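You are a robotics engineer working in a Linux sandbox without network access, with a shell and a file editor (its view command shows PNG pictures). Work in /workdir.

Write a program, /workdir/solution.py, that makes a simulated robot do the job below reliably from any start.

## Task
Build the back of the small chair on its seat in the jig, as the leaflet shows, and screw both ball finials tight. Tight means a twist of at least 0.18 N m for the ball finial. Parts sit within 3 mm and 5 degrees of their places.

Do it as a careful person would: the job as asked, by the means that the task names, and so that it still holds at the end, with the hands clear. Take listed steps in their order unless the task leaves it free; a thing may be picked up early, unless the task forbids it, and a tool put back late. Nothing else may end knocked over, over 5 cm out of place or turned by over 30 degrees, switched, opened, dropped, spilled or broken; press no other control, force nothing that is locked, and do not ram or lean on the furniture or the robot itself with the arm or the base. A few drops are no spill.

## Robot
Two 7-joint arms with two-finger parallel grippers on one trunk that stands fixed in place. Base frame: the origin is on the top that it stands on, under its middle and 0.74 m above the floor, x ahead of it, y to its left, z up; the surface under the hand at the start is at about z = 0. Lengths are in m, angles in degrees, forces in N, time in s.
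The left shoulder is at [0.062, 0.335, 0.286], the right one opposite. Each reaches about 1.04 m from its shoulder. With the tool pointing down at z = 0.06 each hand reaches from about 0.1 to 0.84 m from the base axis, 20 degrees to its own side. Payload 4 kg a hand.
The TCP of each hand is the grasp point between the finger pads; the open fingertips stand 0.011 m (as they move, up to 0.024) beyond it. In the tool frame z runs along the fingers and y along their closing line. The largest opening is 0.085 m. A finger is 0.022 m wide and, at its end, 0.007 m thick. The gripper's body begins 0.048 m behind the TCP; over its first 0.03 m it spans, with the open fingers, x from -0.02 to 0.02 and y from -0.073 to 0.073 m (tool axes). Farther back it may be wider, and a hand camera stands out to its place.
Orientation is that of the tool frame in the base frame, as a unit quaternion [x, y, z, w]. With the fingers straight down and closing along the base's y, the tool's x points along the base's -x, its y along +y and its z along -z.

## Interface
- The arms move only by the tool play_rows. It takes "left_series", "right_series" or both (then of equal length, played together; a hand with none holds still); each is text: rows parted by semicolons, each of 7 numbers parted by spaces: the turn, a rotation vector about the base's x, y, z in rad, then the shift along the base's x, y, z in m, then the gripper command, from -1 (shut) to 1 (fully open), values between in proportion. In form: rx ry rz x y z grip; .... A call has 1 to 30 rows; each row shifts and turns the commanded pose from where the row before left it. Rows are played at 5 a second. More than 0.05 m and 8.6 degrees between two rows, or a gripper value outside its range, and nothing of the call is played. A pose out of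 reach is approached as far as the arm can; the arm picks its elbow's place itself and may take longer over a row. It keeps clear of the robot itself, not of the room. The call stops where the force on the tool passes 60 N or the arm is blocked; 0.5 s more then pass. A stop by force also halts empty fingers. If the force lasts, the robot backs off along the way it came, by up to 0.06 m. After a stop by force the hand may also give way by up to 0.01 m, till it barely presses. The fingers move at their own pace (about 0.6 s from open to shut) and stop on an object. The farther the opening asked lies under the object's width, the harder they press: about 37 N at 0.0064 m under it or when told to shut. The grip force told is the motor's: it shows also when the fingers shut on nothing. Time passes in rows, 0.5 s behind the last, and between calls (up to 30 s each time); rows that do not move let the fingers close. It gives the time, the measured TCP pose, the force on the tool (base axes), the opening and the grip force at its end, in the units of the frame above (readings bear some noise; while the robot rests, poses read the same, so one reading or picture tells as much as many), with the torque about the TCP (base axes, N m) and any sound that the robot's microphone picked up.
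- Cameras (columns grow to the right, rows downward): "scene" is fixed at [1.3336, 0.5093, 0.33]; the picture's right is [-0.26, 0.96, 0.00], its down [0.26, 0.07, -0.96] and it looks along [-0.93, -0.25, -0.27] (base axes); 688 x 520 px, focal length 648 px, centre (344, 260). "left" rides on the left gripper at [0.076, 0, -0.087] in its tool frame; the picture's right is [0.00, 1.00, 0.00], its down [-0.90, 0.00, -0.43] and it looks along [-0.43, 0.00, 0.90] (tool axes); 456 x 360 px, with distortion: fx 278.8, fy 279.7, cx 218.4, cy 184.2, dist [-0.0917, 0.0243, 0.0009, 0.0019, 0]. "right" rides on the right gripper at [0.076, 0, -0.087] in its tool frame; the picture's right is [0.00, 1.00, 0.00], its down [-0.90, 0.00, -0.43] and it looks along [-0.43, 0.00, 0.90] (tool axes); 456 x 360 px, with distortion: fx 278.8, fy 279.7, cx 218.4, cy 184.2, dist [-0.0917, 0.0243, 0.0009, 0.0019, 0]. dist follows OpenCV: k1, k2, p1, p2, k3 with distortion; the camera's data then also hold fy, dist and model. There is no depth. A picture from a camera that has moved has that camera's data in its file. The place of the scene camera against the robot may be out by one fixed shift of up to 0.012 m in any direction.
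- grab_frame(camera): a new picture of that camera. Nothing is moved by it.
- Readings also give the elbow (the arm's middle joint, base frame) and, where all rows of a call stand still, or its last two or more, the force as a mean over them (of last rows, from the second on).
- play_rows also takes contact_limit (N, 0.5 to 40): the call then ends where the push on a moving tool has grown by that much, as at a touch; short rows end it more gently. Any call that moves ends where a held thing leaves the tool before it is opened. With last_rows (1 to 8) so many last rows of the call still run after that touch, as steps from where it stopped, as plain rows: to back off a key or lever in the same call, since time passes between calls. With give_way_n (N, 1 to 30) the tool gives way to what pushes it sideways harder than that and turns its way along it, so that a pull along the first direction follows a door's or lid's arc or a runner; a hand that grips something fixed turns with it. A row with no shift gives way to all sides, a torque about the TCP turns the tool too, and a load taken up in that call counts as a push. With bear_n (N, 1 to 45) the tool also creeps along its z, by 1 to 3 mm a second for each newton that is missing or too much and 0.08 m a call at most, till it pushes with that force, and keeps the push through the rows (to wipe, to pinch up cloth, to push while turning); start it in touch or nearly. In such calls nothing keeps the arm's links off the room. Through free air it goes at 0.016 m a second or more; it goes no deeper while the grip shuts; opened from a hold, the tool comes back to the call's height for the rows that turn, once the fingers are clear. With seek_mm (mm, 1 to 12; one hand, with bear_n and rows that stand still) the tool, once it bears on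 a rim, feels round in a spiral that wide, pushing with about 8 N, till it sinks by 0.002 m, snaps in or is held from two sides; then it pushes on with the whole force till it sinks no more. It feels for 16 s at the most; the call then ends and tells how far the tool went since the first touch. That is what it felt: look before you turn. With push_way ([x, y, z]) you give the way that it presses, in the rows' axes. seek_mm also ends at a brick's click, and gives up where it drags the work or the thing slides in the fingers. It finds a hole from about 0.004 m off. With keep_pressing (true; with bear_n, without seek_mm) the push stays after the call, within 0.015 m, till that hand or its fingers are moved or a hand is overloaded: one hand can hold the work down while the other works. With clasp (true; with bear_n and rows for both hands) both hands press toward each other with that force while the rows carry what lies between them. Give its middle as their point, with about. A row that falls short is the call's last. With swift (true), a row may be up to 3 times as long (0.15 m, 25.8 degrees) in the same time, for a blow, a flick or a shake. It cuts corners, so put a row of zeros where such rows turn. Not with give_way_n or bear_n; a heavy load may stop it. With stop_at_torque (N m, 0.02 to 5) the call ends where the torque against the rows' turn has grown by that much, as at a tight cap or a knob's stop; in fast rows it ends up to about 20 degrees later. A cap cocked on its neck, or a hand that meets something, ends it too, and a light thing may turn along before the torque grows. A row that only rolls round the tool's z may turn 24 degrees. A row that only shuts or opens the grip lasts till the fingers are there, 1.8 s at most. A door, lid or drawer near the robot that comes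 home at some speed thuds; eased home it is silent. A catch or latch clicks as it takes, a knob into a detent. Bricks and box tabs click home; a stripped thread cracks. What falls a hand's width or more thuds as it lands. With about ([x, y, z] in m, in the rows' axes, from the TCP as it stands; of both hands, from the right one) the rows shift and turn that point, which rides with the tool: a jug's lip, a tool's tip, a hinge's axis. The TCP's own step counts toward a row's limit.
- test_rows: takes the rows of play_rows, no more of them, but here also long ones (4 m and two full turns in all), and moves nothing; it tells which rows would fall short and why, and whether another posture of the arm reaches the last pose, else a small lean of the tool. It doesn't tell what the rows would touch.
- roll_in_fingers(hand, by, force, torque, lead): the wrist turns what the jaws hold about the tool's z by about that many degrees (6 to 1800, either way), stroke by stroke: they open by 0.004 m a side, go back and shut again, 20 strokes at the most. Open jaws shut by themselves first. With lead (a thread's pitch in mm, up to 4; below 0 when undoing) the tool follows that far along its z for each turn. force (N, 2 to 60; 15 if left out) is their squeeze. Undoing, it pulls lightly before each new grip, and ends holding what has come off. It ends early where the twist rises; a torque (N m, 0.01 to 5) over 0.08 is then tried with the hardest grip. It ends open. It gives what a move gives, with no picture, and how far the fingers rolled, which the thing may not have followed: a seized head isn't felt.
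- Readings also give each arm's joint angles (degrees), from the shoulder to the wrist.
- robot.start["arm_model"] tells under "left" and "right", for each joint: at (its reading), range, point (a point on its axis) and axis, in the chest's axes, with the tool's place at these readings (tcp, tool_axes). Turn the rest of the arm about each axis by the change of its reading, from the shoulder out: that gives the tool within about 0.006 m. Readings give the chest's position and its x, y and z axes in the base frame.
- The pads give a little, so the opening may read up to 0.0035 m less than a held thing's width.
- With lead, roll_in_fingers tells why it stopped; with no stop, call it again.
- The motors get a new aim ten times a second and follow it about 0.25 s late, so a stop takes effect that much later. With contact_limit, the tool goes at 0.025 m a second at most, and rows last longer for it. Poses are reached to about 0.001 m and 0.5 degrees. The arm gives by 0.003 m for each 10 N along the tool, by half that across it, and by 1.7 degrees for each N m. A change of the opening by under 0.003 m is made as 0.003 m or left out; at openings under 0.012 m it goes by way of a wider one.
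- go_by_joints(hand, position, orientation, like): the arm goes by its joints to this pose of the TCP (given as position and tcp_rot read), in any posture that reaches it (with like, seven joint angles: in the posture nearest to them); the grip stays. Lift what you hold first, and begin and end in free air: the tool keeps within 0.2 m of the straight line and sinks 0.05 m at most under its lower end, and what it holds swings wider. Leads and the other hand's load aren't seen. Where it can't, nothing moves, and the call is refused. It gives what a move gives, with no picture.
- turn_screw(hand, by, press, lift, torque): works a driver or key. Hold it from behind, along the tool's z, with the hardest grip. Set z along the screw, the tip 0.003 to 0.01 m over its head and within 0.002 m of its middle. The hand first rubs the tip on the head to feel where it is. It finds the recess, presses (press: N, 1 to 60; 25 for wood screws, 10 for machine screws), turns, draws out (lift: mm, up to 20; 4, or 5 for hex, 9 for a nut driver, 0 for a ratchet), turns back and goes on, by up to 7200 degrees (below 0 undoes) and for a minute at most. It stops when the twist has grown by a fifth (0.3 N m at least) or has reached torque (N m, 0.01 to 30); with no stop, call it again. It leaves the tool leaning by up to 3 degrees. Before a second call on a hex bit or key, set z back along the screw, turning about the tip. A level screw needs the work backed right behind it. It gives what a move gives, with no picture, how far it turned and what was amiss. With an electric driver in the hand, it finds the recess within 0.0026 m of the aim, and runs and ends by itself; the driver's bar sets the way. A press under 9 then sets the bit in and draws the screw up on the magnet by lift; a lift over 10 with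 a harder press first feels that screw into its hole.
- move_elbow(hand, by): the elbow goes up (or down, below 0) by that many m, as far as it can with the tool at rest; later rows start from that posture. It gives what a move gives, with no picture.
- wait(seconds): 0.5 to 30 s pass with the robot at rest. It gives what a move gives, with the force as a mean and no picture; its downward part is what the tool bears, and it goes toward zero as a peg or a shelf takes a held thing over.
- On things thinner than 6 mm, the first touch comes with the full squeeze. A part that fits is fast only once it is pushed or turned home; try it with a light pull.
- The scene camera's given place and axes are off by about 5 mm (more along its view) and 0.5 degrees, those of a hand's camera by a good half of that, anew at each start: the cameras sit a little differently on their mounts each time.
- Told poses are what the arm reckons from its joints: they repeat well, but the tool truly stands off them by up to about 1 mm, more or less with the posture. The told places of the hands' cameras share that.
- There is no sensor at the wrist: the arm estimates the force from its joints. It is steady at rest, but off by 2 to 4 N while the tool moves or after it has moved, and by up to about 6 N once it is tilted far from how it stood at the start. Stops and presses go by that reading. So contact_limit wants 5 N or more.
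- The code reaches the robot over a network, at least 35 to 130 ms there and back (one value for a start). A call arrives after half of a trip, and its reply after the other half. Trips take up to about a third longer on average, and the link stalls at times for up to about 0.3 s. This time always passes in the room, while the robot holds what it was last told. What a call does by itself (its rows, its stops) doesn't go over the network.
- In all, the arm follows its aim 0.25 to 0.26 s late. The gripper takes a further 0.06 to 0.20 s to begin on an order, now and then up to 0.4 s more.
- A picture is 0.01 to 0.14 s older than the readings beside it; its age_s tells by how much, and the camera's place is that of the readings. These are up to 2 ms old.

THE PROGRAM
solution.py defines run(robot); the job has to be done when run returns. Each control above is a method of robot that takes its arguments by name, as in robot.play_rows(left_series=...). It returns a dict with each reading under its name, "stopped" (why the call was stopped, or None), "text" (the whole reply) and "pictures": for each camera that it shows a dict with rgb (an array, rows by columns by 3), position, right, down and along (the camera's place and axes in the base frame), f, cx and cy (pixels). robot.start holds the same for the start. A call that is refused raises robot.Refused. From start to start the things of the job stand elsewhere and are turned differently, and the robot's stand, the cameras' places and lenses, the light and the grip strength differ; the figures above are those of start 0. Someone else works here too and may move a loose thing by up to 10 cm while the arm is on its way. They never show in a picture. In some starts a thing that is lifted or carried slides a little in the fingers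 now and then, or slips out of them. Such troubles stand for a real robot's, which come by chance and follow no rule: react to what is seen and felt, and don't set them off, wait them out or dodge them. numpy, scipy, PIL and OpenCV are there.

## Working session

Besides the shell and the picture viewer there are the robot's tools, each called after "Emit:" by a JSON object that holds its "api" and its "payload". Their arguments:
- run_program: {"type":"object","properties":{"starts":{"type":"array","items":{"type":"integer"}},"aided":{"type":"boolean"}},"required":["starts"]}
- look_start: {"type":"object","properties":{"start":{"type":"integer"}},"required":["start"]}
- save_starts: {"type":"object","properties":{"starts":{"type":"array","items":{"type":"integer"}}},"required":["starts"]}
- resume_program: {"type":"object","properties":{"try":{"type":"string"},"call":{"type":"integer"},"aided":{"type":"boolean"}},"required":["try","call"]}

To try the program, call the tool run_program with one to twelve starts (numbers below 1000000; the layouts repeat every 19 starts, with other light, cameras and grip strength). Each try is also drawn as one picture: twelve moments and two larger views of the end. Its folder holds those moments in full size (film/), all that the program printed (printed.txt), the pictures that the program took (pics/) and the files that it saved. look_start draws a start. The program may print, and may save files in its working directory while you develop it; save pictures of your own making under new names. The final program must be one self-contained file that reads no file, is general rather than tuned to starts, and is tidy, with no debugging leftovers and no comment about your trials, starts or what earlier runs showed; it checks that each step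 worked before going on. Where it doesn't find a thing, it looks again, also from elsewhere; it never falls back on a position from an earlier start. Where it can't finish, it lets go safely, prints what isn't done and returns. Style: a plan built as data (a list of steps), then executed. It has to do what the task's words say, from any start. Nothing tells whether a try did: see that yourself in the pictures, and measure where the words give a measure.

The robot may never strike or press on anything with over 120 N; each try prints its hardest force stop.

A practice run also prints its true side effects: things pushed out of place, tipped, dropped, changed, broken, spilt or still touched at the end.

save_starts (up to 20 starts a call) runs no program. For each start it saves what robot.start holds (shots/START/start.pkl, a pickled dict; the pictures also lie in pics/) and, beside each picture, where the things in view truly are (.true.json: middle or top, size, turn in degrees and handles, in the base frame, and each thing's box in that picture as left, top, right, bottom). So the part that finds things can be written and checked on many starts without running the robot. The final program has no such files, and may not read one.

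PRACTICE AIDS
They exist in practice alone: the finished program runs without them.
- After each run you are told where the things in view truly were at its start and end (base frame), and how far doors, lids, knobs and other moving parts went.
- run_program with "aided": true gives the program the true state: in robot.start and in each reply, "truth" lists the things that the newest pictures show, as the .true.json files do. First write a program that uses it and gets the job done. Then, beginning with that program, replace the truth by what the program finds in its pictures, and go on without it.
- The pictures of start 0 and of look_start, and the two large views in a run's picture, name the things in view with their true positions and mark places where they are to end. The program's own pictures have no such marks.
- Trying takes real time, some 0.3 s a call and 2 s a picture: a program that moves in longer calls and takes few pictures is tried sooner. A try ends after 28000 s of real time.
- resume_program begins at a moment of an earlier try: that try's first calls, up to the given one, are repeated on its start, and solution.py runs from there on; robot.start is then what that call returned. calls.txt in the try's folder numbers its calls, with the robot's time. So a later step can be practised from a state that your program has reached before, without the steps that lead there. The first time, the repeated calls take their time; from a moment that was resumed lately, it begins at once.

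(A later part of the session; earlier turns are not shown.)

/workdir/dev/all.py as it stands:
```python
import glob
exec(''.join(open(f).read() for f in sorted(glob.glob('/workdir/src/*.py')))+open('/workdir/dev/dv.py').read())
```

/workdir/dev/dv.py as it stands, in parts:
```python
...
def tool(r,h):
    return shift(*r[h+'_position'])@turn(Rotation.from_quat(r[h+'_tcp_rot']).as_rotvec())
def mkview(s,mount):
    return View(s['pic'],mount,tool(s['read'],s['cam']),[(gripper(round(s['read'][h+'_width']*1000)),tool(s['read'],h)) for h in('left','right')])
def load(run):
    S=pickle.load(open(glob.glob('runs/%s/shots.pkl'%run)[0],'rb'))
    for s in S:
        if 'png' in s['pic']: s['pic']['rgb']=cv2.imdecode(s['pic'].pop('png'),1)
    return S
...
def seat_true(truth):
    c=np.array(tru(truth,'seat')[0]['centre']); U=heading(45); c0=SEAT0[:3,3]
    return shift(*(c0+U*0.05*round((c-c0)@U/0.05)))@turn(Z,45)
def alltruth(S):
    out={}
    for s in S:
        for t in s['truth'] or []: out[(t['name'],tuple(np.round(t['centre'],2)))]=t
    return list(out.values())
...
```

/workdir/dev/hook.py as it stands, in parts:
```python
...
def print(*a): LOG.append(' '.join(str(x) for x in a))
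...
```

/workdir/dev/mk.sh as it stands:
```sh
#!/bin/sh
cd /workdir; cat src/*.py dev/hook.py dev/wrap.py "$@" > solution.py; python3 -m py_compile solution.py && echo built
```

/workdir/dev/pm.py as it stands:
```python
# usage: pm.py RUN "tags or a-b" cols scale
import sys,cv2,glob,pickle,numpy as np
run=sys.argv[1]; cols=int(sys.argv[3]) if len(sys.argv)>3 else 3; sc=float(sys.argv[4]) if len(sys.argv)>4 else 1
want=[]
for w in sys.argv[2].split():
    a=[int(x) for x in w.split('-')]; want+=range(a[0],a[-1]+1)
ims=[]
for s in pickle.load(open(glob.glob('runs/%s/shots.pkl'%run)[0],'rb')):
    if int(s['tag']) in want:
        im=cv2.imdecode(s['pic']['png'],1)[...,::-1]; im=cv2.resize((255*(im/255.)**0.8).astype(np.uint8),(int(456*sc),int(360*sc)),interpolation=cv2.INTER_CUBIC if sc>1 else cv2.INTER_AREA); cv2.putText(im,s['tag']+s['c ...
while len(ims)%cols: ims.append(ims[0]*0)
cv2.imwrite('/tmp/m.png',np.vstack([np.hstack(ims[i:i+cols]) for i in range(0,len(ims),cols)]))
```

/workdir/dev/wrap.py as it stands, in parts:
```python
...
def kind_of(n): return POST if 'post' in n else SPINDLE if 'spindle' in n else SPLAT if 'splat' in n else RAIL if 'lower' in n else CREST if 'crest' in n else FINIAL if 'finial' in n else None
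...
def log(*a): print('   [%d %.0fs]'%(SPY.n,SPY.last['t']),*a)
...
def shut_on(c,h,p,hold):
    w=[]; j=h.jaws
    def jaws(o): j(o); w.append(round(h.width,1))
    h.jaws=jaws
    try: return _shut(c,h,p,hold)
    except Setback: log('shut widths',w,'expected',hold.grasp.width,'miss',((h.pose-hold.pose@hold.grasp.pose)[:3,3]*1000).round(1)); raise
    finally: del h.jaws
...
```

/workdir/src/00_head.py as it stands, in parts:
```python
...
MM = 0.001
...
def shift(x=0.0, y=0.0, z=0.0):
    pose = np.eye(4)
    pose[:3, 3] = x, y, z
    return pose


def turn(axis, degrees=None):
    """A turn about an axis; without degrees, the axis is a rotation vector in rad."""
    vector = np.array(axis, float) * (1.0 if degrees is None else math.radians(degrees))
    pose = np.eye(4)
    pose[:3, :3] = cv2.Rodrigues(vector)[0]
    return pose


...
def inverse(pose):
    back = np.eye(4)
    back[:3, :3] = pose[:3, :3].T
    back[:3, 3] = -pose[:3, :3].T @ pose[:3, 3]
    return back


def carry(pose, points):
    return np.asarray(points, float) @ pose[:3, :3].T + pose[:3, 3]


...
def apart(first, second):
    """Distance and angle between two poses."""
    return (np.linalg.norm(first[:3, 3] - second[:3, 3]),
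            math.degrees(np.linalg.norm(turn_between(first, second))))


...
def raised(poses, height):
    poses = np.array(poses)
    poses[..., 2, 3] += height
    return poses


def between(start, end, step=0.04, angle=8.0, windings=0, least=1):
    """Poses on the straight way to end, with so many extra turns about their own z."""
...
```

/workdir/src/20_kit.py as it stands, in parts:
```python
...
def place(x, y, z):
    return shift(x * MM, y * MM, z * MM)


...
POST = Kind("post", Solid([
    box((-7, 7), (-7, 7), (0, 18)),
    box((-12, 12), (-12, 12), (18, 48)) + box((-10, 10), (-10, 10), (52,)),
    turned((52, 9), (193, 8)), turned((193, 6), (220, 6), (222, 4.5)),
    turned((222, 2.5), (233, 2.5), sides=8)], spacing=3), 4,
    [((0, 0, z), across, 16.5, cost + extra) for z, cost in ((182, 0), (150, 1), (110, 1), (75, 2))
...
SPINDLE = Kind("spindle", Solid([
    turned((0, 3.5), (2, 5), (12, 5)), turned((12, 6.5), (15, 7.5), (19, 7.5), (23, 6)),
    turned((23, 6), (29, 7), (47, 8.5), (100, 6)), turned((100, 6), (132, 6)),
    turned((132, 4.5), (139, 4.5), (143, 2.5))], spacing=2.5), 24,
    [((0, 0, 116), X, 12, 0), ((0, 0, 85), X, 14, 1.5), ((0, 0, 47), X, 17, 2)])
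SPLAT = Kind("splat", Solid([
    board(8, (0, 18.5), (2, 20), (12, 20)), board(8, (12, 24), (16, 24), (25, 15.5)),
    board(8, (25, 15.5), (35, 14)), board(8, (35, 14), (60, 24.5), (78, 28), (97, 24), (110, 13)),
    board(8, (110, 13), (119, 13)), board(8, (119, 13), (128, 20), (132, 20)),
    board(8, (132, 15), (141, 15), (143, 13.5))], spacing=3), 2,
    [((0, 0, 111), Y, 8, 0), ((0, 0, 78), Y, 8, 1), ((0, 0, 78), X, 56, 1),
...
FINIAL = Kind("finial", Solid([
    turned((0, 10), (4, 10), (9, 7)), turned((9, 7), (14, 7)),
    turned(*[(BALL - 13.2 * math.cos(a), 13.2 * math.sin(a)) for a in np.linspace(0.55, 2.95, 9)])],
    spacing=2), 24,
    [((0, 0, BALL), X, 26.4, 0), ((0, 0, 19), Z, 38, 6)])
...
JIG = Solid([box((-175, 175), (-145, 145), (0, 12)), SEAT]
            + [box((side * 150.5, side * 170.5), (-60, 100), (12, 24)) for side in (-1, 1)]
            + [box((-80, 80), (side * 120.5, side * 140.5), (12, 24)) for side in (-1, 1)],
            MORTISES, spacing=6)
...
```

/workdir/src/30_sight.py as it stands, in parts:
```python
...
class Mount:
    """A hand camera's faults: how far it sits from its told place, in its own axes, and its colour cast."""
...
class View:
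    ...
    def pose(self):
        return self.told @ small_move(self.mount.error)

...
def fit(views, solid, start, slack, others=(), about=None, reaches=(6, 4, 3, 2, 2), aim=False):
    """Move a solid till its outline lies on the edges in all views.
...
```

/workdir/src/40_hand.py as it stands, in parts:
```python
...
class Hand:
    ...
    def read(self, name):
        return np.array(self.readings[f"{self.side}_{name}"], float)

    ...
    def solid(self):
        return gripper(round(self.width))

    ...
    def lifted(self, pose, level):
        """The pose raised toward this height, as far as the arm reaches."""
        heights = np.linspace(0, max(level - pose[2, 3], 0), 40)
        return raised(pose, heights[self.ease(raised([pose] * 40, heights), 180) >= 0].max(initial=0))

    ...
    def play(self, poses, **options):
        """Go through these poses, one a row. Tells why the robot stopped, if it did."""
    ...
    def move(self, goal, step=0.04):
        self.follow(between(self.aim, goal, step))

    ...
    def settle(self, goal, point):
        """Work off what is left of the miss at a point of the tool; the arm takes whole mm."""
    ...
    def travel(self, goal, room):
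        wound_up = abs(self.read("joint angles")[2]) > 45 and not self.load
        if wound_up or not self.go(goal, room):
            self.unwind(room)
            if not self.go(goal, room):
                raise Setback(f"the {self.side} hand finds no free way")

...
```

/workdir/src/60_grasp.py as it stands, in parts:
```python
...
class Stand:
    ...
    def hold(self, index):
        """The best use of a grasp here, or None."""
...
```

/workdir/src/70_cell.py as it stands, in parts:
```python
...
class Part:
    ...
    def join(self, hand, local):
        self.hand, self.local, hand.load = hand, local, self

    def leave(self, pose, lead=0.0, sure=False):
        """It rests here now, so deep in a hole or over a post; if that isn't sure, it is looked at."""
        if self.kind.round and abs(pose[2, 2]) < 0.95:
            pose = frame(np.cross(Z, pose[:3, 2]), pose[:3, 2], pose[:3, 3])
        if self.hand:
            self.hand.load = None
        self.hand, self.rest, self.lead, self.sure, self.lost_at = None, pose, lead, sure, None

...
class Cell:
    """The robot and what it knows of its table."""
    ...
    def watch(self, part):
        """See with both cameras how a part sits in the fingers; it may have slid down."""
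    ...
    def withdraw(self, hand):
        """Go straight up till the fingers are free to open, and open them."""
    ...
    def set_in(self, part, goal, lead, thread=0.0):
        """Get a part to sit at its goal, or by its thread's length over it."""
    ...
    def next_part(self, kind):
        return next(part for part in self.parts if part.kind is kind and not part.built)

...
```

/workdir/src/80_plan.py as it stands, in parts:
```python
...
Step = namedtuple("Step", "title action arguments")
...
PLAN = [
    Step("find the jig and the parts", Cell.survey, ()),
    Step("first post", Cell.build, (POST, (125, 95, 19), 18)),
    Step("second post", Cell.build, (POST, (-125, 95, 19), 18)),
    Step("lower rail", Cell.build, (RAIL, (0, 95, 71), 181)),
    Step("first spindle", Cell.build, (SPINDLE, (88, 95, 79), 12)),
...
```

View /tmp/m.png

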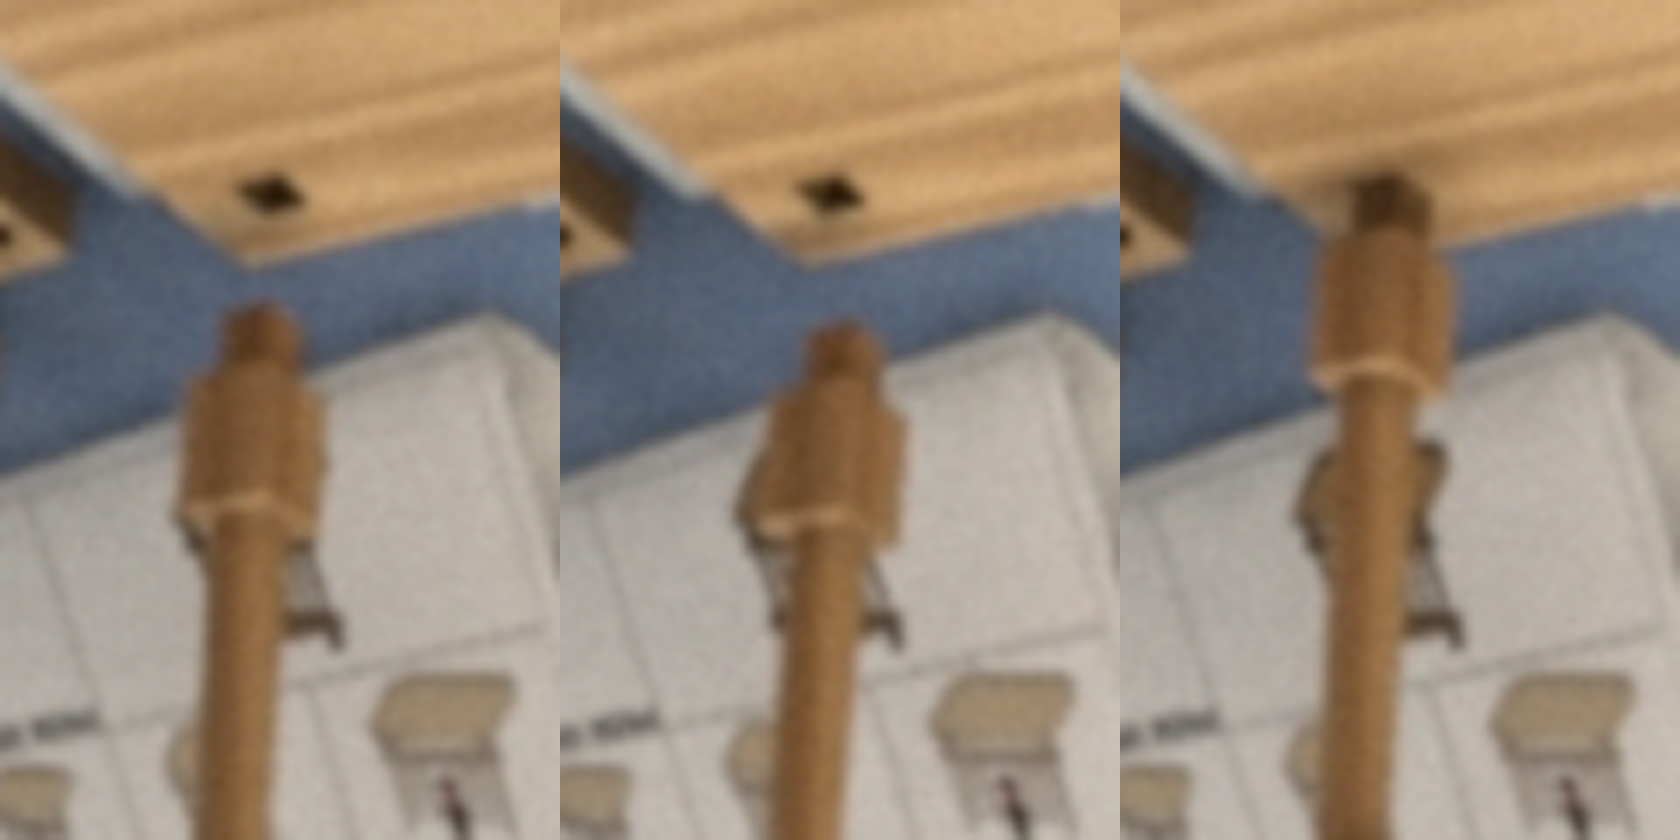

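```bash
cd /workdir; head -8 runs/023_start3/printed.txt | cut -c1-140 | tail -4; cat > dev/e21.py <<'E'

SEEN=set()
def put(c,hand,part,hold,watched=False):
    def tool_at(height): return raised(hold.pose, height) @ inverse(part.local)
    c.travel(hand, hand.lifted(tool_at(hold.lead), tool_at(hold.lead + 0.035)[2, 3]))
    if watched: c.travel(c.right,c.lookout)
    keep=part.local; p0=part.pose; c.watch(part); dz=(part.pose-p0)[2,3]; part.local=keep
    if abs(dz)>0.003: part.local=inverse(hand.pose)@raised(p0,dz)
    def push(d):
        g=shift(*c.jig[:3,:2]@np.array(d)*MM)@tool_at(hold.lead+5*MM)
        hand.move(g,0.01); hand.settle(g,part.local[:3,3])
        o=(part.pose[:3,3]-hold.pose[:3,3])@c.jig[:3,:3]*1000
        hand.play(between(hand.aim,raised(hand.aim,hold.pose[2,3]-part.pose[2,3]-6*MM),0.003),contact_limit=9)
        z=(part.pose[2,3]-hold.pose[2,3])*1000
        return o[:2].round(1),round(z,1),z<max(hold.lead*500,2.5) and z<9
    def up(): hand.move(raised(hand.aim,tool_at(hold.lead+5*MM)[2,3]-hand.pose[2,3]),0.008)
    def home():
        for d in [(0,0),(0,1.5),(0,-1.5),(1.5,0),(-1.5,0),(0,3),(0,-3),(3,0),(-3,0),(2,2),(-2,2),(2,-2),(-2,-2)]:
            r=push(d)
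            if r[2]: return d
            up()
        raise Exception('no home')
    print('  first',part.kind.name,home(),'tool y in jig',(hand.pose[:3,1]@c.jig[:3,:3]).round(1))
    if part.kind in(POST,SPINDLE,SPLAT,FINIAL) and part.kind not in SEEN and watched:
        SEEN.add(part.kind)
        for d in [(s*i,0) for i in(1,2,3,4) for s in(1,-1)]+[(0,s*i) for i in(1,2,3,4) for s in(1,-1)]:
            z0=part.pose[2,3]
            hand.jaws(hold.opening); g=hold.pose@hold.grasp.pose; hand.move(g,0.004); hand.settle(g,12*MM*Z); part.join(hand,c.shut_on(hand,part,hold))
            up(); r=push(d); h=None
            if not r[2]: up(); h=home()
            print('  trial',part.kind.name,d,*r,h)
    part.leave(hold.pose, hold.lead); hand.jaws(hold.opening); c.withdraw(hand)
Cell.put=put
def screw_on(c,kind,spot,lead,thread):
    part, goal = c.next_part(kind), c.jig @ place(*spot)
    c.set_in(part, goal, lead * MM, thread * MM)
PLAN[-2:]=[Step('f',screw_on,PLAN[-2].arguments)]
E
dev/mk.sh dev/e21.py
```

```text
   [46 65s] search finial [('0.89', 213), ('0.60', 171), ('0.92', 47)]
   [57 114s] jig [431.7 134.2  -0. ] yaw 44.99 rack [-314.9   25.     0. ] 44.96 lost []
   [57 114s] left [ 0.9 -1.9 -3.8] [ 0.27  0.03 -0.43] cast 0.04
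   [57 114s] right [ 2.5  0.6 -5.5] [0.23 0.14 0.36] cast 0.00
built
```

Emit:
{"api": "run_program", "payload": {"starts": [5,8], "aided": true}}

```text
start 5: the program ran to its end; ended at 484 s after 412 calls; force stops 0; side effects: none; picture: runs/025_start5/film.png
truly, at the start (base frame, m): chair post middle [0.049, -0.12, 0.123], turned 45.0 degrees; chair post middle [0.099, -0.071, 0.123], turned 45.0 degrees; lower back rail middle [0.514, 0.211, 0.01], turned 136.0 degrees; turned spindle middle [0.074, -0.188, 0.084], turned 45.0 degrees; turned spindle middle [0.105, -0.157, 0.084], turned 45.0 degrees; turned spindle middle [0.136, -0.126, 0.084], turned 45.0 degrees; turned spindle middle [0.167, -0.095, 0.084], turned 45.0 degrees; vase splat middle [0.17, -0.191, 0.084], turned 45.0 degrees; arched crest rail middle [0.566, 0.251, 0.023], turned 139.0 degrees; ball finial middle [0.63, 0.368, 0.013], turned -116.0 degrees; ball finial middle [0.606, 0.303, 0.013], turned 65.0 degrees; small chair seat middle [0.361, 0.064, 0.025], turned 45.0 degrees; leaflet middle [0.38, 0.546, 0.133], turned 57.0 degrees
truly, at the end (base frame, m): chair post middle [0.382, 0.219, 0.136], turned 45.0 degrees; chair post middle [0.205, 0.042, 0.136], turned 45.0 degrees; lower back rail middle [0.294, 0.131, 0.081], turned 45.0 degrees; turned spindle middle [0.074, -0.188, 0.084], turned 45.0 degrees; turned spindle middle [0.105, -0.157, 0.084], turned 45.0 degrees; turned spindle middle [0.136, -0.126, 0.084], turned 45.0 degrees; turned spindle middle [0.167, -0.095, 0.084], turned 45.0 degrees; vase splat middle [0.17, -0.191, 0.084], turned 45.0 degrees; arched crest rail middle [0.566, 0.251, 0.023], turned 139.0 degrees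; ball finial middle [0.63, 0.368, 0.013], turned -116.0 degrees; ball finial middle [0.606, 0.303, 0.013], turned 65.0 degrees
first spindle: the left hand finds no free way | first spindle: the left hand finds no free way | first spindle: the left hand finds no free way | first spindle: the left hand finds no free way | first spindle: the left hand finds no free way | first spindle: the left hand finds no free way | not done: first spindle, second spindle, third spindle, fourth spindle, splat, crest rail,

start 8: the program ran to its end; ended at 398 s after 261 calls; force stops 0; side effects: ch post0 is still touched; picture: runs/025_start8/film.png
truly, at the start (base frame, m): chair post middle [0.12, -0.049, 0.123], turned 45.0 degrees; chair post middle [0.17, 0.0, 0.123], turned 45.0 degrees; lower back rail middle [0.625, 0.277, 0.01], turned -32.0 degrees; turned spindle middle [0.144, -0.117, 0.084], turned 45.0 degrees; turned spindle middle [0.175, -0.086, 0.084], turned 45.0 degrees; turned spindle middle [0.206, -0.055, 0.084], turned 45.0 degrees; turned spindle middle [0.238, -0.024, 0.084], turned 45.0 degrees; vase splat middle [0.24, -0.12, 0.084], turned 45.0 degrees; arched crest rail middle [0.646, 0.397, 0.023], turned 131.0 degrees; ball finial middle [0.644, 0.518, 0.013], turned -59.0 degrees; ball finial middle [0.776, 0.441, 0.013], turned -72.0 degrees; leaflet middle [0.362, 0.521, 0.133], turned 44.0 degrees; small chair seat middle [0.431, 0.134, 0.025], turned 45.0 degrees
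truly, at the end (base frame, m): chair post middle [0.449, 0.287, 0.16], turned -38.0 degrees; chair post middle [0.17, 0.0, 0.123], turned 45.0 degrees; lower back rail middle [0.625, 0.277, 0.01], turned -32.0 degrees; turned spindle middle [0.144, -0.117, 0.084], turned 45.0 degrees; turned spindle middle [0.175, -0.086, 0.084], turned 45.0 degrees; turned spindle middle [0.206, -0.055, 0.084], turned 45.0 degrees; turned spindle middle [0.238, -0.024, 0.084], turned 45.0 degrees; vase splat middle [0.24, -0.12, 0.084], turned 45.0 degrees; arched crest rail middle [0.646, 0.397, 0.023], turned 131.0 degrees; ball finial middle [0.644, 0.518, 0.013], turned -59.0 degrees; ball finial middle [0.776, 0.441, 0.013], turned -72.0 degrees; small chair seat middle [0.431, 0.134, 0.025], turned 45.0 degrees; leaflet middle [0.362, 0.521, 0.133], turned 44.0 degrees
first post: the post slipped out of the fingers | first post: the left hand did not arrive: out of reach | Traceback (most recent call last):
  File "solution.py", line 1531, in run
    try: _run(S
```

```bash
cd /workdir; for s in 5 8; do echo == $s; grep -v "^done\|test_rows" runs/025_start$s/log.txt | cut -c1-150 | sed -n '8,70p'; done
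```

```text
== 5
   [60 102s] right [ 3.1 -2.6  3.8] [-0.14  0.27  0.14] cast 0.00
   [67 116s] picked post tilt 0 cost 0.0 open 38 width 16.4
   [71 122s] watch q0.65 n324 moved [1.6 1.6 1.2] 1.2 err[0.2 0.1 0.7] tilt0/1 F [-0.3  1.1 -1.6]
  first post (0, 0) tool y in jig [0. 1. 0.]
  trial post (1, 0) [ 1.1 -0. ] 0.0 True None
  trial post (-1, 0) [-0.9  0.3] -0.3 True None
  trial post (2, 0) [1.8 0.1] -0.2 True None
  trial post (-2, 0) [-1.6  0.2] 0.1 True None
  trial post (3, 0) [2.9 0.2] 17.8 False (0, 0)
  trial post (-3, 0) [-2.8 -0.1] 17.5 False (0, 0)
  trial post (4, 0) [3.8 0.2] 17.8 False (0, 0)
  trial post (-4, 0) [-3.7  0.2] 16.8 False (0, 0)
  trial post (0, 1) [-0.6  0.6] 0.1 True None
  trial post (0, -1) [ 0.1 -0.8] 17.6 False (0, 0)
  trial post (0, 2) [-0.3  1.7] -0.5 True None
  trial post (0, -2) [-0.2 -2.1] 18.1 False (0, 0)
  trial post (0, 3) [-0.5  3.2] 17.8 False (0, 0)
  trial post (0, -3) [-0.  -2.9] 17.8 False (0, 0)
  trial post (0, 4) [-0.1  4.3] 17.5 False (0, 0)
  trial post (0, -4) [ 0.5 -4.2] 17.4 False (0, 0)
   [275 343s] inspect True q0.74 n362 off [ 0.1 -0.1  0.4] err[ 0.1  1.  -0.6] tilt0/0
   [285 358s] picked post tilt 0 cost 0.0 open 38 width 16.4
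   [289 360s] watch q0.71 n303 moved [-0.1 -0.1  0.3] 0.6 err[1.  1.9 1.4] tilt1/1 F [ 0.  -0.1 -1.6]
  first post (0, 0) tool y in jig [0. 1. 0.]
   [298 370s] inspect True q0.80 n339 off [1.2 0.2 0.3] err[ 0.5  1.1 -0.3] tilt0/0
   [309 389s] confirm lower rail True q0.78 n798 err[-0.4  0.2  0.8] tilt0/1
   [319 402s] picked lower rail tilt 1 cost 2.3 open 39 width 30.0
   [325 412s] watch q0.68 n283 moved [  0.4   0.4 -10.1] 0.4 err[-0.3  0.2 -0.6] tilt0/0 F [-0.7  0.4 -2.1]
  first lower rail (0, 0) tool y in jig [0. 1. 0.]
   [338 435s] inspect True q0.77 n388 off [ 0.1 -1.4  0.4] err[-0.2  0.4 -0.8] tilt0/0
   [345] go_by_joints None 
first spindle: the left hand finds no free way
   [357] go_by_joints None 
first spindle: the left hand finds no free way
   [369] go_by_joints None 
first spindle: the left hand finds no free way
   [381] go_by_joints None 
first spindle: the left hand finds no free way
   [393] go_by_joints None 
first spindle: the left hand finds no free way
   [405] go_by_joints None 
first spindle: the left hand finds no free way
not done: first spindle, second spindle, third spindle, fourth spindle, splat, crest rail, f
   [412 484s] end; cpu 24
== 8
   [59 103s] right [0.7 3.7 1.2] [ 0.67 -0.1   0.36] cast 0.00
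   [63] go_by_joints None 
   [70 123s] picked post tilt 0 cost 0.0 open 38 width 16.3
   [73] STOP stopped in row 17 (left hand): the held thing left the tool; the commanded pose is now the measured one
   [73 134s] follow failed 60 goal [0.45 0.29 0.27] [-0.  0. -1.] miss [-21.2 -86.2 152.4] 46.6 q [ 46.  20. -47. 102.  16.  64.  37.] [  20.   11.   
first post: the post slipped out of the fingers
   [90 164s] search post [('0.82', 756)]
   [99 180s] confirm post True q0.82 n546 err[-0.1 -0.3 -1.1] tilt0/0
   [109 195s] picked post tilt 0 cost 0.0 open 38 width 16.3
   [111 199s] follow failed 18 goal [0.45 0.29 0.27] [-0.  0. -1.] miss [ 4.   1.  15.7] 0.9 q [ 19.  15.  -3. 100.   1.  65.  92.] [14. 13. 10. 97. -
first post: the left hand did not arrive: out of reach
   [113 203s] follow failed 18 goal [0.43 0.19 0.26] [-0. -0. -1.] miss [  1.1 -10.4  11. ] 2.0 q [14. 13. 10. 97. -3. 70. 43.] [19. 13. -3. 98.  0. 6
   [114 205s] felt, short by [  1.8  -3.5 300.8] F [-1.5 -0.6  5.1]
   [130 232s] search post []
   [145] go_by_joints None 
   [163 277s] search post [('0.70', 885)]
   [173 300s] confirm post True q0.69 n599 err[-0.4 -0.8  0.2] tilt92/92
   [182 316s] picked post tilt 47 cost 3.3 open 38 width 16.0
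   [189 328s] watch q0.64 n375 moved [ 8.6 -8.6 -0.8] 3.7 err[ 0.8 -0.6 -0.3] tilt4/4 F [2.3 3.  1.4]
Traceback (most recent call last):
  File "solution.py", line 1531, in run
    try: _run(SPY)
         ~~~~^^^^^
  File "solution.py", line 1436, in run
    left_over = list(itertools.dropwhile(lambda step: carry_out(cell, step), PLAN))
  File "solution.py", line 1436, in <lambda>
    left_over = list(itertools.dropwhile(lambda step: carry_out(cell, step), PLAN))
                                                      ~~~~~~~~~^^^^^^^^^^^^
  File "solution.py", line 1426, in carry_out
    step.action(cell, *step.arguments)
    ~~~~~~~~~~~^^^^^^^^^^^^^^^^^^^^^^^
  File "solution.py", line 1364, in build
    self.set_in(part, goal, lead * MM)
    ~~~~~~~~~~~^^^^^^^^^^^^^^^^^^^^^^^
  File "solution.py", line 1353, in set_in
    if self.bring(part, raised(goal, thread), lead) and self.inspect(part, goal, thread):
       ~~~~~~~~~~^^^^^^^^^^^^^^^^^^^^^^^^^^^^^^^^^^
  File "solution.py", line 1342, in bring
    self.put(self.left, part, way.give, watched=direct)
    ~~~~~~~~^^^^^^^^^^^^^^^^^^^^^^^^^^^^^^^^^^^^^^^^^^^
  File "solution.py", line 1557, in put
    print('  first',part.kind.name,home(),'tool y in jig',(hand.pose[:3,1]@c.jig[:3,:3]).round(1))
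                                   ~~~~^^
  File "solution.py", line 1556, in home
    raise Exception('no home')
Exception: no home

   [261 398s] end; cpu 28
```

```bash
cd /workdir; grep -A0 "follow failed" runs/025_start8/log.txt | cut -c1-400; sed -n '70,75p;107,116p' runs/025_start8/calls.txt | cut -c1-150; python3 dev/pm.py "025_start8" "74-113" 3 1
```

```text
   [73 134s] follow failed 60 goal [0.45 0.29 0.27] [-0.  0. -1.] miss [-21.2 -86.2 152.4] 46.6 q [ 46.  20. -47. 102.  16.  64.  37.] [  20.   11.    2.   74.   -0.   95. -106.] min ease 15 heard: thud | stopped in row 17 (left hand): the held thing left the tool; the commanded pose is now the measured one
--
   [111 199s] follow failed 18 goal [0.45 0.29 0.27] [-0.  0. -1.] miss [ 4.   1.  15.7] 0.9 q [ 19.  15.  -3. 100.   1.  65.  92.] [14. 13. 10. 97. -3. 70. 43.] min ease 40 : [[1.0, 0.0, 0.0004], [0.0, 1.0, 0.0003], [-0.0004, -0.0003, 1.0]]
--
   [113 203s] follow failed 18 goal [0.43 0.19 0.26] [-0. -0. -1.] miss [  1.1 -10.4  11. ] 2.0 q [14. 13. 10. 97. -3. 70. 43.] [19. 13. -3. 98.  0. 68. 92.] min ease 37 : [[1.0, 0.0, 0.0007], [0.0, 1.0, 0.0003], [-0.0007, -0.0003, 1.0]]
70 123.0 s play_rows
71 123.2 s test_rows
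72 129.8 s play_rows
73 133.6 s play_rows
74 134.8 s play_rows
75 136.2 s play_rows
107 192.3 s play_rows
108 193.5 s play_rows
109 194.7 s play_rows
110 194.8 s test_rows
111 199.1 s play_rows
112 199.2 s test_rows
113 203.4 s play_rows
114 204.6 s play_rows
115 206.0 s play_rows
116 207.2 s play_rows
```

View /tmp/m.png

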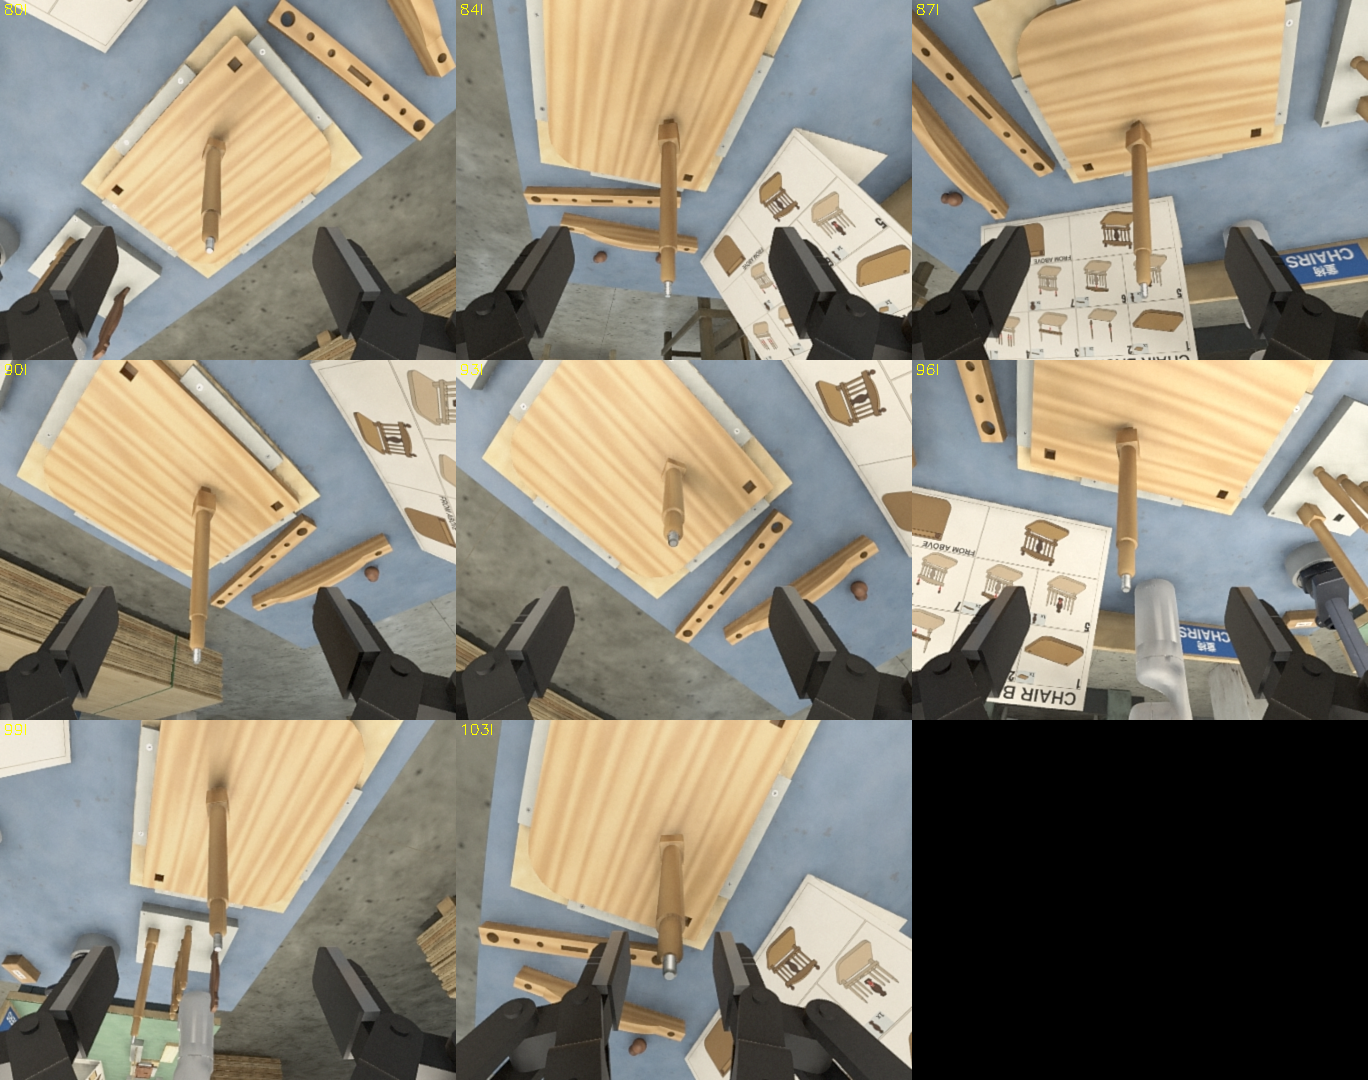

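```bash
cd /workdir; grep "test_rows" runs/025_start5/log.txt | cut -c1-260 | head -8; cat > dev/e22.py <<'E'

def run(robot):
    print=say
    r=robot.start; print({k:r[k] for k in('left_position','left_width','left_force','left_grip_force')})
    p=robot.grab_frame(camera='left'); print([t for t in p['truth'] if 'post' in t['name']])
    robot.grab_frame(camera='right'); robot.grab_frame(camera='scene')
E
dev/mk.sh dev/e22.py
```

```text
   [54] test_rows: right hand would fall short: row 11 (row 11: the arm would meet the other arm; short by 0.011 m and 3.0 degrees; another posture of the arm reaches the last pos
   [340] test_rows: left hand would fall short: row 20, 21 (row 20: the arm would meet the other arm; short by 0.014 m and 0.0 degrees; no clear posture reaches the last pose from 
   [341] test_rows: left hand would fall short: row 22, 23 (row 22: the arm would meet the other arm; short by 0.016 m and 0.0 degrees; no clear posture reaches the last pose from 
   [342] test_rows: left hand would fall short: row 24, 25 (row 24: the arm would meet the other arm; short by 0.017 m and 0.0 degrees; no clear posture reaches the last pose from 
   [346] test_rows: left hand would fall short: row 17, 18 (row 17: the arm would meet the other arm; short by 0.01 m and 0.0 degrees; no clear posture reaches the last pose from h
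   [347] test_rows: left hand would fall short: row 18, 19 (row 18: the arm would meet the other arm; short by 0.014 m and 0.0 degrees; no clear posture reaches the last pose from 
   [348] test_rows: left hand would fall short: row 19, 20 (row 19: the arm would meet the other arm; short by 0.014 m and 0.0 degrees; no clear posture reaches the last pose from 
   [352] test_rows: left hand would fall short: row 17, 18 (row 17: the arm would meet the other arm; short by 0.011 m and 0.0 degrees; no clear posture reaches the last pose from 
built
```

Emit:
{"api": "resume_program", "payload": {"try": "025_start8", "call": 111, "aided": true}}

```text
start 8: the program ran to its end; ended at 199 s after 3 calls; force stops 0; side effects: ch post0 is still touched; picture: runs/026_start8/film.png
truly, at the start (base frame, m): chair post middle [0.12, -0.049, 0.123], turned 45.0 degrees; chair post middle [0.17, 0.0, 0.123], turned 45.0 degrees; lower back rail middle [0.625, 0.277, 0.01], turned -32.0 degrees; turned spindle middle [0.144, -0.117, 0.084], turned 45.0 degrees; turned spindle middle [0.175, -0.086, 0.084], turned 45.0 degrees; turned spindle middle [0.206, -0.055, 0.084], turned 45.0 degrees; turned spindle middle [0.238, -0.024, 0.084], turned 45.0 degrees; vase splat middle [0.24, -0.12, 0.084], turned 45.0 degrees; arched crest rail middle [0.646, 0.397, 0.023], turned 131.0 degrees; ball finial middle [0.644, 0.518, 0.013], turned -59.0 degrees; ball finial middle [0.776, 0.441, 0.013], turned -72.0 degrees; leaflet middle [0.362, 0.521, 0.133], turned 44.0 degrees; small chair seat middle [0.431, 0.134, 0.025], turned 45.0 degrees
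truly, at the end (base frame, m): chair post middle [0.455, 0.272, 0.153], turned -43.0 degrees; chair post middle [0.17, 0.0, 0.123], turned 45.0 degrees; lower back rail middle [0.625, 0.277, 0.01], turned -32.0 degrees; turned spindle middle [0.144, -0.117, 0.084], turned 45.0 degrees; turned spindle middle [0.175, -0.086, 0.084], turned 45.0 degrees; turned spindle middle [0.206, -0.055, 0.084], turned 45.0 degrees; turned spindle middle [0.238, -0.024, 0.084], turned 45.0 degrees; vase splat middle [0.24, -0.12, 0.084], turned 45.0 degrees; arched crest rail middle [0.646, 0.397, 0.023], turned 131.0 degrees; ball finial middle [0.644, 0.518, 0.013], turned -59.0 degrees; ball finial middle [0.776, 0.441, 0.013], turned -72.0 degrees; small chair seat middle [0.431, 0.134, 0.025], turned 45.0 degrees; leaflet middle [0.362, 0.521, 0.133], turned 44.0 degrees
{'left_position': [0.4557, 0.2912, 0.2815], 'left_width': 0.0064, 'left_force': [-0.3, 4.5, 29.7], 'left_grip_force': 20.6}
[{'name': 'chair post', 'centre': [0.456, 0.272, 0.153], 'size': [0.024, 0.024, 0.233], 'yaw': -43.0, 'tilt': 9, 'foot_top_z': [0.036, 0.271]}, {'name': 'chair post', 'centre': [0.17, 0.0, 0.123], 'size': [0.024, 0.024, 0.233], 'yaw': 45.0, 'tilt': 0, 'foot_top_z': [0.006, 0.239]}]
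```

```bash
cd /workdir; cat > dev/t4.py <<'E'
# offline: accuracy of two-camera fits of held / placed parts
exec(open('dev/all.py').read())
import re,sys
def nums(s): return np.array([float(x) for x in re.findall(r'-?\d+\.?\d*',s)])
def session(run):
    S=load(run); import os
    f=glob.glob('runs/%s/log.txt'%run) or glob.glob('runs/%s/printed.txt'%run); L=open(f[0]).read().split('\n')
    M={}
    for l in L:
        m=re.match(r'\s+\[\d+ \d+s\] (left|right) \[(.*)\] \[(.*)\] cast (.*)',l)
        if m: M[m[1]]=Mount(); M[m[1]].error=np.r_[nums(m[2])*MM,np.radians(nums(m[3]))]; M[m[1]].cast=float(m[4])
        m=re.match(r'\s+\[\d+ \d+s\] jig \[(.*?)\] yaw (\S+)',l)
        if m: jig=shift(*nums(m[1])*MM)@turn(Z,float(m[2]))
    return S,L,M,jig
GOALS=[(s.arguments[0],s.arguments[1]) for s in PLAN[1:]]
def cases(run):
    S,L,M,jig=session(run); by={int(s['tag']):s for s in S}; true=seat_true(alltruth(S[:10]))
    for l in L:
        m=re.match(r'\s+\[(\d+) \d+s\] (watch|inspect)',l)
        if not m or int(m[1]) not in by or int(m[1])-1 not in by: continue
        a,b=by[int(m[1])-1],by[int(m[1])]
        if a['cam']==b['cam']: continue
        T={(t['name'],tuple(t['centre'])):t for s in(a,b) for t in s['truth'] if kind_of(t['name'])}.values()
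        tl=tool(a['read'],'left'); 
        t=min(T,key=lambda t:np.linalg.norm((np.array(t['centre'])-tl[:3,3])*(1,1,0.15)))
        if t['tilt']>1 or np.linalg.norm((np.array(t['centre'])-tl[:3,3])[:2])>0.04: continue
        k=kind_of(t['name']); pose=shift(*t['centre'])@turn(Z,45)@shift(*-k.solid.middle)
        things=[(JIG,jig)]
        for kk,spot in GOALS:
            g=true@place(*spot)
            if any(u is not t and kind_of(u['name']) is kk and np.linalg.norm(carry(g,kk.solid.middle)-u['centre'])<0.004 for u in T) and np.linalg.norm(carry(g,kk.solid.middle)-t['centre'])>0.004: things.append((kk.solid,jig@place(*spot)))
        yield dict(mode=m[2],n=int(m[1]),kind=k,pose=pose,views={s['cam']:mkview(s,M[s['cam']]) for s in(a,b)},things=things,tool=tl,jig=jig,true=true)
if __name__=='__main__' and len(sys.argv)>1:
    C=[c for r in('023_start2','023_start3','023_start5','023_start8') for c in cases(r)]
    pickle.dump([{k:(v.name if k=='kind' else v) for k,v in c.items() if k not in('things','views')} for c in C],open('/tmp/cases.pkl','wb'))
    print(len(C))
E
cat > /tmp/a.py <<'E'
import sys; sys.argv=sys.argv[:1]
exec(open('dev/t4.py').read())
import copy
def reaim(v,c):
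    v=copy.copy(v); v.mount=copy.deepcopy(v.mount)
    fit([v],JIG,c['jig'],[0]*6,c['things'][1:]+[(c['kind'].solid,c['pose'])],aim=True,reaches=(3,2,2)); return v
R={}
for r in('023_start2','023_start3','023_start5','023_start8'):
  for c in cases(r):
    k=c['kind']; V=c['views']; into=c['jig']@inverse(c['true']); P=into@c['pose']
    for name,views in (('both',list(V.values())),('right',[V['right']]),('right+aim',[reaim(V['right'],c)]),('both+aim',[reaim(v,c) for v in V.values()])):
        if c['mode']=='watch': f=fit(views,k.solid,P,(4,0,4,0,3,0),c['things'],c['tool']@place(0,0,12))
        else: f=fit(views,k.solid,P,(.5,.5,4,.5,.5,.5),c['things'],reaches=(4,3,2,2))
        d=(carry(f.pose,k.solid.middle)-carry(P,k.solid.middle))*1000
        R.setdefault((c['mode'],k.name,name),[]).append([d@c['tool'][:3,0],d[2],apart(f.pose,P)[1],f.quality])
for key in sorted(R):
    a=np.array(R[key]); print('%-8s%-11s%-10s'%key,len(a),'mean',a.mean(0).round(2),'sd',a.std(0).round(2),'max',abs(a[:,:3]).max(0).round(1))
E
python3 /tmp/a.py
```

```text
inspect crest rail both       4 mean [ 0.06 -0.06  0.18  0.74] sd [0.39 0.33 0.04 0.04] max [0.7 0.6 0.2]
inspect crest rail both+aim   4 mean [0.11 0.57 0.37 0.71] sd [0.37 0.28 0.09 0.03] max [0.7 1.  0.5]
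inspect crest rail right      4 mean [ 0.07 -0.06  0.39  0.66] sd [0.35 0.32 0.14 0.07] max [0.6 0.5 0.5]
inspect crest rail right+aim  4 mean [0.16 0.64 0.37 0.63] sd [0.41 0.4  0.11 0.08] max [0.8 1.3 0.5]
inspect finial     both       24 mean [ 0.12 -0.17  0.12  0.66] sd [0.29 0.87 0.07 0.04] max [0.6 2.  0.3]
inspect finial     both+aim   24 mean [ 0.13 -0.15  0.11  0.67] sd [0.31 0.7  0.05 0.07] max [1.  1.7 0.2]
inspect finial     right      24 mean [-0.09 -0.26  0.03  0.63] sd [0.22 0.92 0.02 0.12] max [0.5 2.1 0.1]
inspect finial     right+aim  24 mean [ 0.   -0.27  0.03  0.68] sd [0.48 0.86 0.02 0.12] max [1.4 1.6 0.1]
inspect lower rail both       4 mean [ 0.01 -0.04  0.3   0.72] sd [0.42 0.57 0.17 0.06] max [0.7 0.7 0.6]
inspect lower rail both+aim   4 mean [0.08 1.18 0.4  0.67] sd [0.12 0.39 0.11 0.05] max [0.2 1.7 0.6]
inspect lower rail right      4 mean [0.04 0.41 0.37 0.75] sd [0.2  0.3  0.08 0.05] max [0.3 0.8 0.5]
inspect lower rail right+aim  4 mean [0.06 1.71 0.41 0.75] sd [0.04 0.48 0.1  0.06] max [0.1 2.3 0.5]
inspect post       both       8 mean [ 0.06 -0.57  0.27  0.76] sd [0.57 1.28 0.11 0.05] max [1.2 2.6 0.4]
inspect post       both+aim   8 mean [-0.08 -0.94  0.28  0.78] sd [0.37 1.09 0.12 0.04] max [0.8 2.9 0.5]
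inspect post       right      8 mean [0.25 0.24 0.24 0.74] sd [0.45 0.63 0.11 0.07] max [1.2 1.2 0.5]
inspect post       right+aim  8 mean [ 0.14 -0.44  0.2   0.76] sd [0.18 1.01 0.09 0.07] max [0.4 3.  0.3]
inspect spindle    both       14 mean [ 0.2  -1.16  0.29  0.75] sd [0.66 1.02 0.1  0.05] max [1.8 2.7 0.4]
inspect spindle    both+aim   14 mean [ 0.07 -1.02  0.26  0.77] sd [0.48 1.15 0.16 0.03] max [1.2 2.8 0.6]
inspect spindle    right      14 mean [ 0.3  -1.15  0.16  0.71] sd [0.6  1.58 0.1  0.04] max [1.8 3.7 0.4]
inspect spindle    right+aim  14 mean [ 0.04 -0.19  0.14  0.71] sd [0.4  1.41 0.15 0.05] max [0.8 2.7 0.5]
inspect splat      both       2 mean [0.12 0.48 0.41 0.63] sd [0.44 0.12 0.02 0.07] max [0.6 0.6 0.4]
inspect splat      both+aim   2 mean [-0.22 -1.16  0.2   0.64] sd [0.03 0.34 0.   0.05] max [0.3 1.5 0.2]
inspect splat      right      2 mean [ 0.29 -0.81  0.08  0.48] sd [0.22 0.06 0.02 0.09] max [0.5 0.9 0.1]
inspect splat      right+aim  2 mean [-0.18 -1.77  0.09  0.53] sd [0.13 0.11 0.   0.05] max [0.3 1.9 0.1]
watch   crest rail both       8 mean [-0.69 -0.48  0.27  0.64] sd [1.59 1.   0.13 0.05] max [3.8 2.5 0.6]
watch   crest rail both+aim   8 mean [0.34 0.44 0.31 0.63] sd [1.46 0.85 0.16 0.06] max [2.5 1.6 0.7]
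watch   crest rail right      8 mean [-0.73 -0.56  0.25  0.7 ] sd [1.62 0.94 0.16 0.04] max [3.9 2.6 0.6]
watch   crest rail right+aim  8 mean [0.2  0.43 0.31 0.69] sd [1.53 0.83 0.15 0.06] max [2.5 1.4 0.7]
watch   finial     both       7 mean [0.53 0.43 2.61 0.64] sd [1.04 0.94 1.45 0.06] max [2.7 2.3 5.1]
watch   finial     both+aim   7 mean [1.46 0.79 2.09 0.62] sd [0.72 1.25 1.63 0.08] max [2.7 2.3 5.1]
watch   finial     right      7 mean [-1.39  0.48  0.6   0.68] sd [1.46 0.88 0.53 0.14] max [3.  1.3 1.5]
watch   finial     right+aim  7 mean [-0.91  1.62  0.72  0.65] sd [1.97 0.86 0.62 0.18] max [3.1 2.5 1.6]
watch   lower rail both       8 mean [-0.19 -0.8   0.36  0.68] sd [0.72 0.55 0.23 0.08] max [1.3 1.9 0.7]
watch   lower rail both+aim   8 mean [-0.15 -0.12  0.45  0.65] sd [0.58 1.06 0.24 0.05] max [1.3 1.5 0.8]
watch   lower rail right      8 mean [ 0.79 -0.26  0.27  0.72] sd [1.47 1.13 0.23 0.05] max [3.9 2.3 0.8]
watch   lower rail right+aim  8 mean [0.52 0.29 0.4  0.71] sd [1.02 1.73 0.28 0.06] max [2.6 2.6 0.9]
watch   post       both       29 mean [0.68 0.51 0.4  0.67] sd [1.19 0.91 0.29 0.06] max [2.6 2.5 1. ]
watch   post       both+aim   29 mean [0.38 0.02 0.44 0.71] sd [0.9  0.8  0.26 0.05] max [1.7 2.5 1.2]
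watch   post       right      29 mean [0.72 0.67 0.5  0.77] sd [1.31 0.95 0.36 0.05] max [2.9 2.8 1.5]
watch   post       right+aim  29 mean [0.55 0.11 0.51 0.77] sd [0.92 0.85 0.35 0.05] max [2.1 2.1 1.5]
watch   spindle    both       34 mean [ 0.59 -0.26  0.57  0.64] sd [1.03 1.4  0.43 0.06] max [2.5 2.5 2.2]
watch   spindle    both+aim   34 mean [ 0.57 -0.09  0.62  0.66] sd [0.97 1.51 0.44 0.07] max [3.  3.1 2.2]
watch   spindle    right      34 mean [ 0.13 -0.04  0.8   0.71] sd [1.09 1.33 0.57 0.07] max [2.3 3.  2.2]
watch   spindle    right+aim  34 mean [0.37 1.21 0.85 0.71] sd [0.94 1.22 0.68 0.07] max [2.1 3.6 2.2]
watch   splat      both       8 mean [-0.32  1.22  0.53  0.56] sd [0.98 1.43 0.39 0.08] max [1.6 3.  1.3]
watch   splat      both+aim   8 mean [-0.85  1.58  0.41  0.57] sd [0.82 1.21 0.24 0.07] max [2.  3.6 0.9]
watch   splat      right      8 mean [-0.34  0.88  1.02  0.54] sd [1.03 1.83 0.41 0.07] max [1.8 2.8 1.6]
watch   splat      right+aim  8 mean [-1.05  1.62  0.37  0.56] sd [0.94 1.31 0.29 0.04] max [2.2 3.6 0.8]
```

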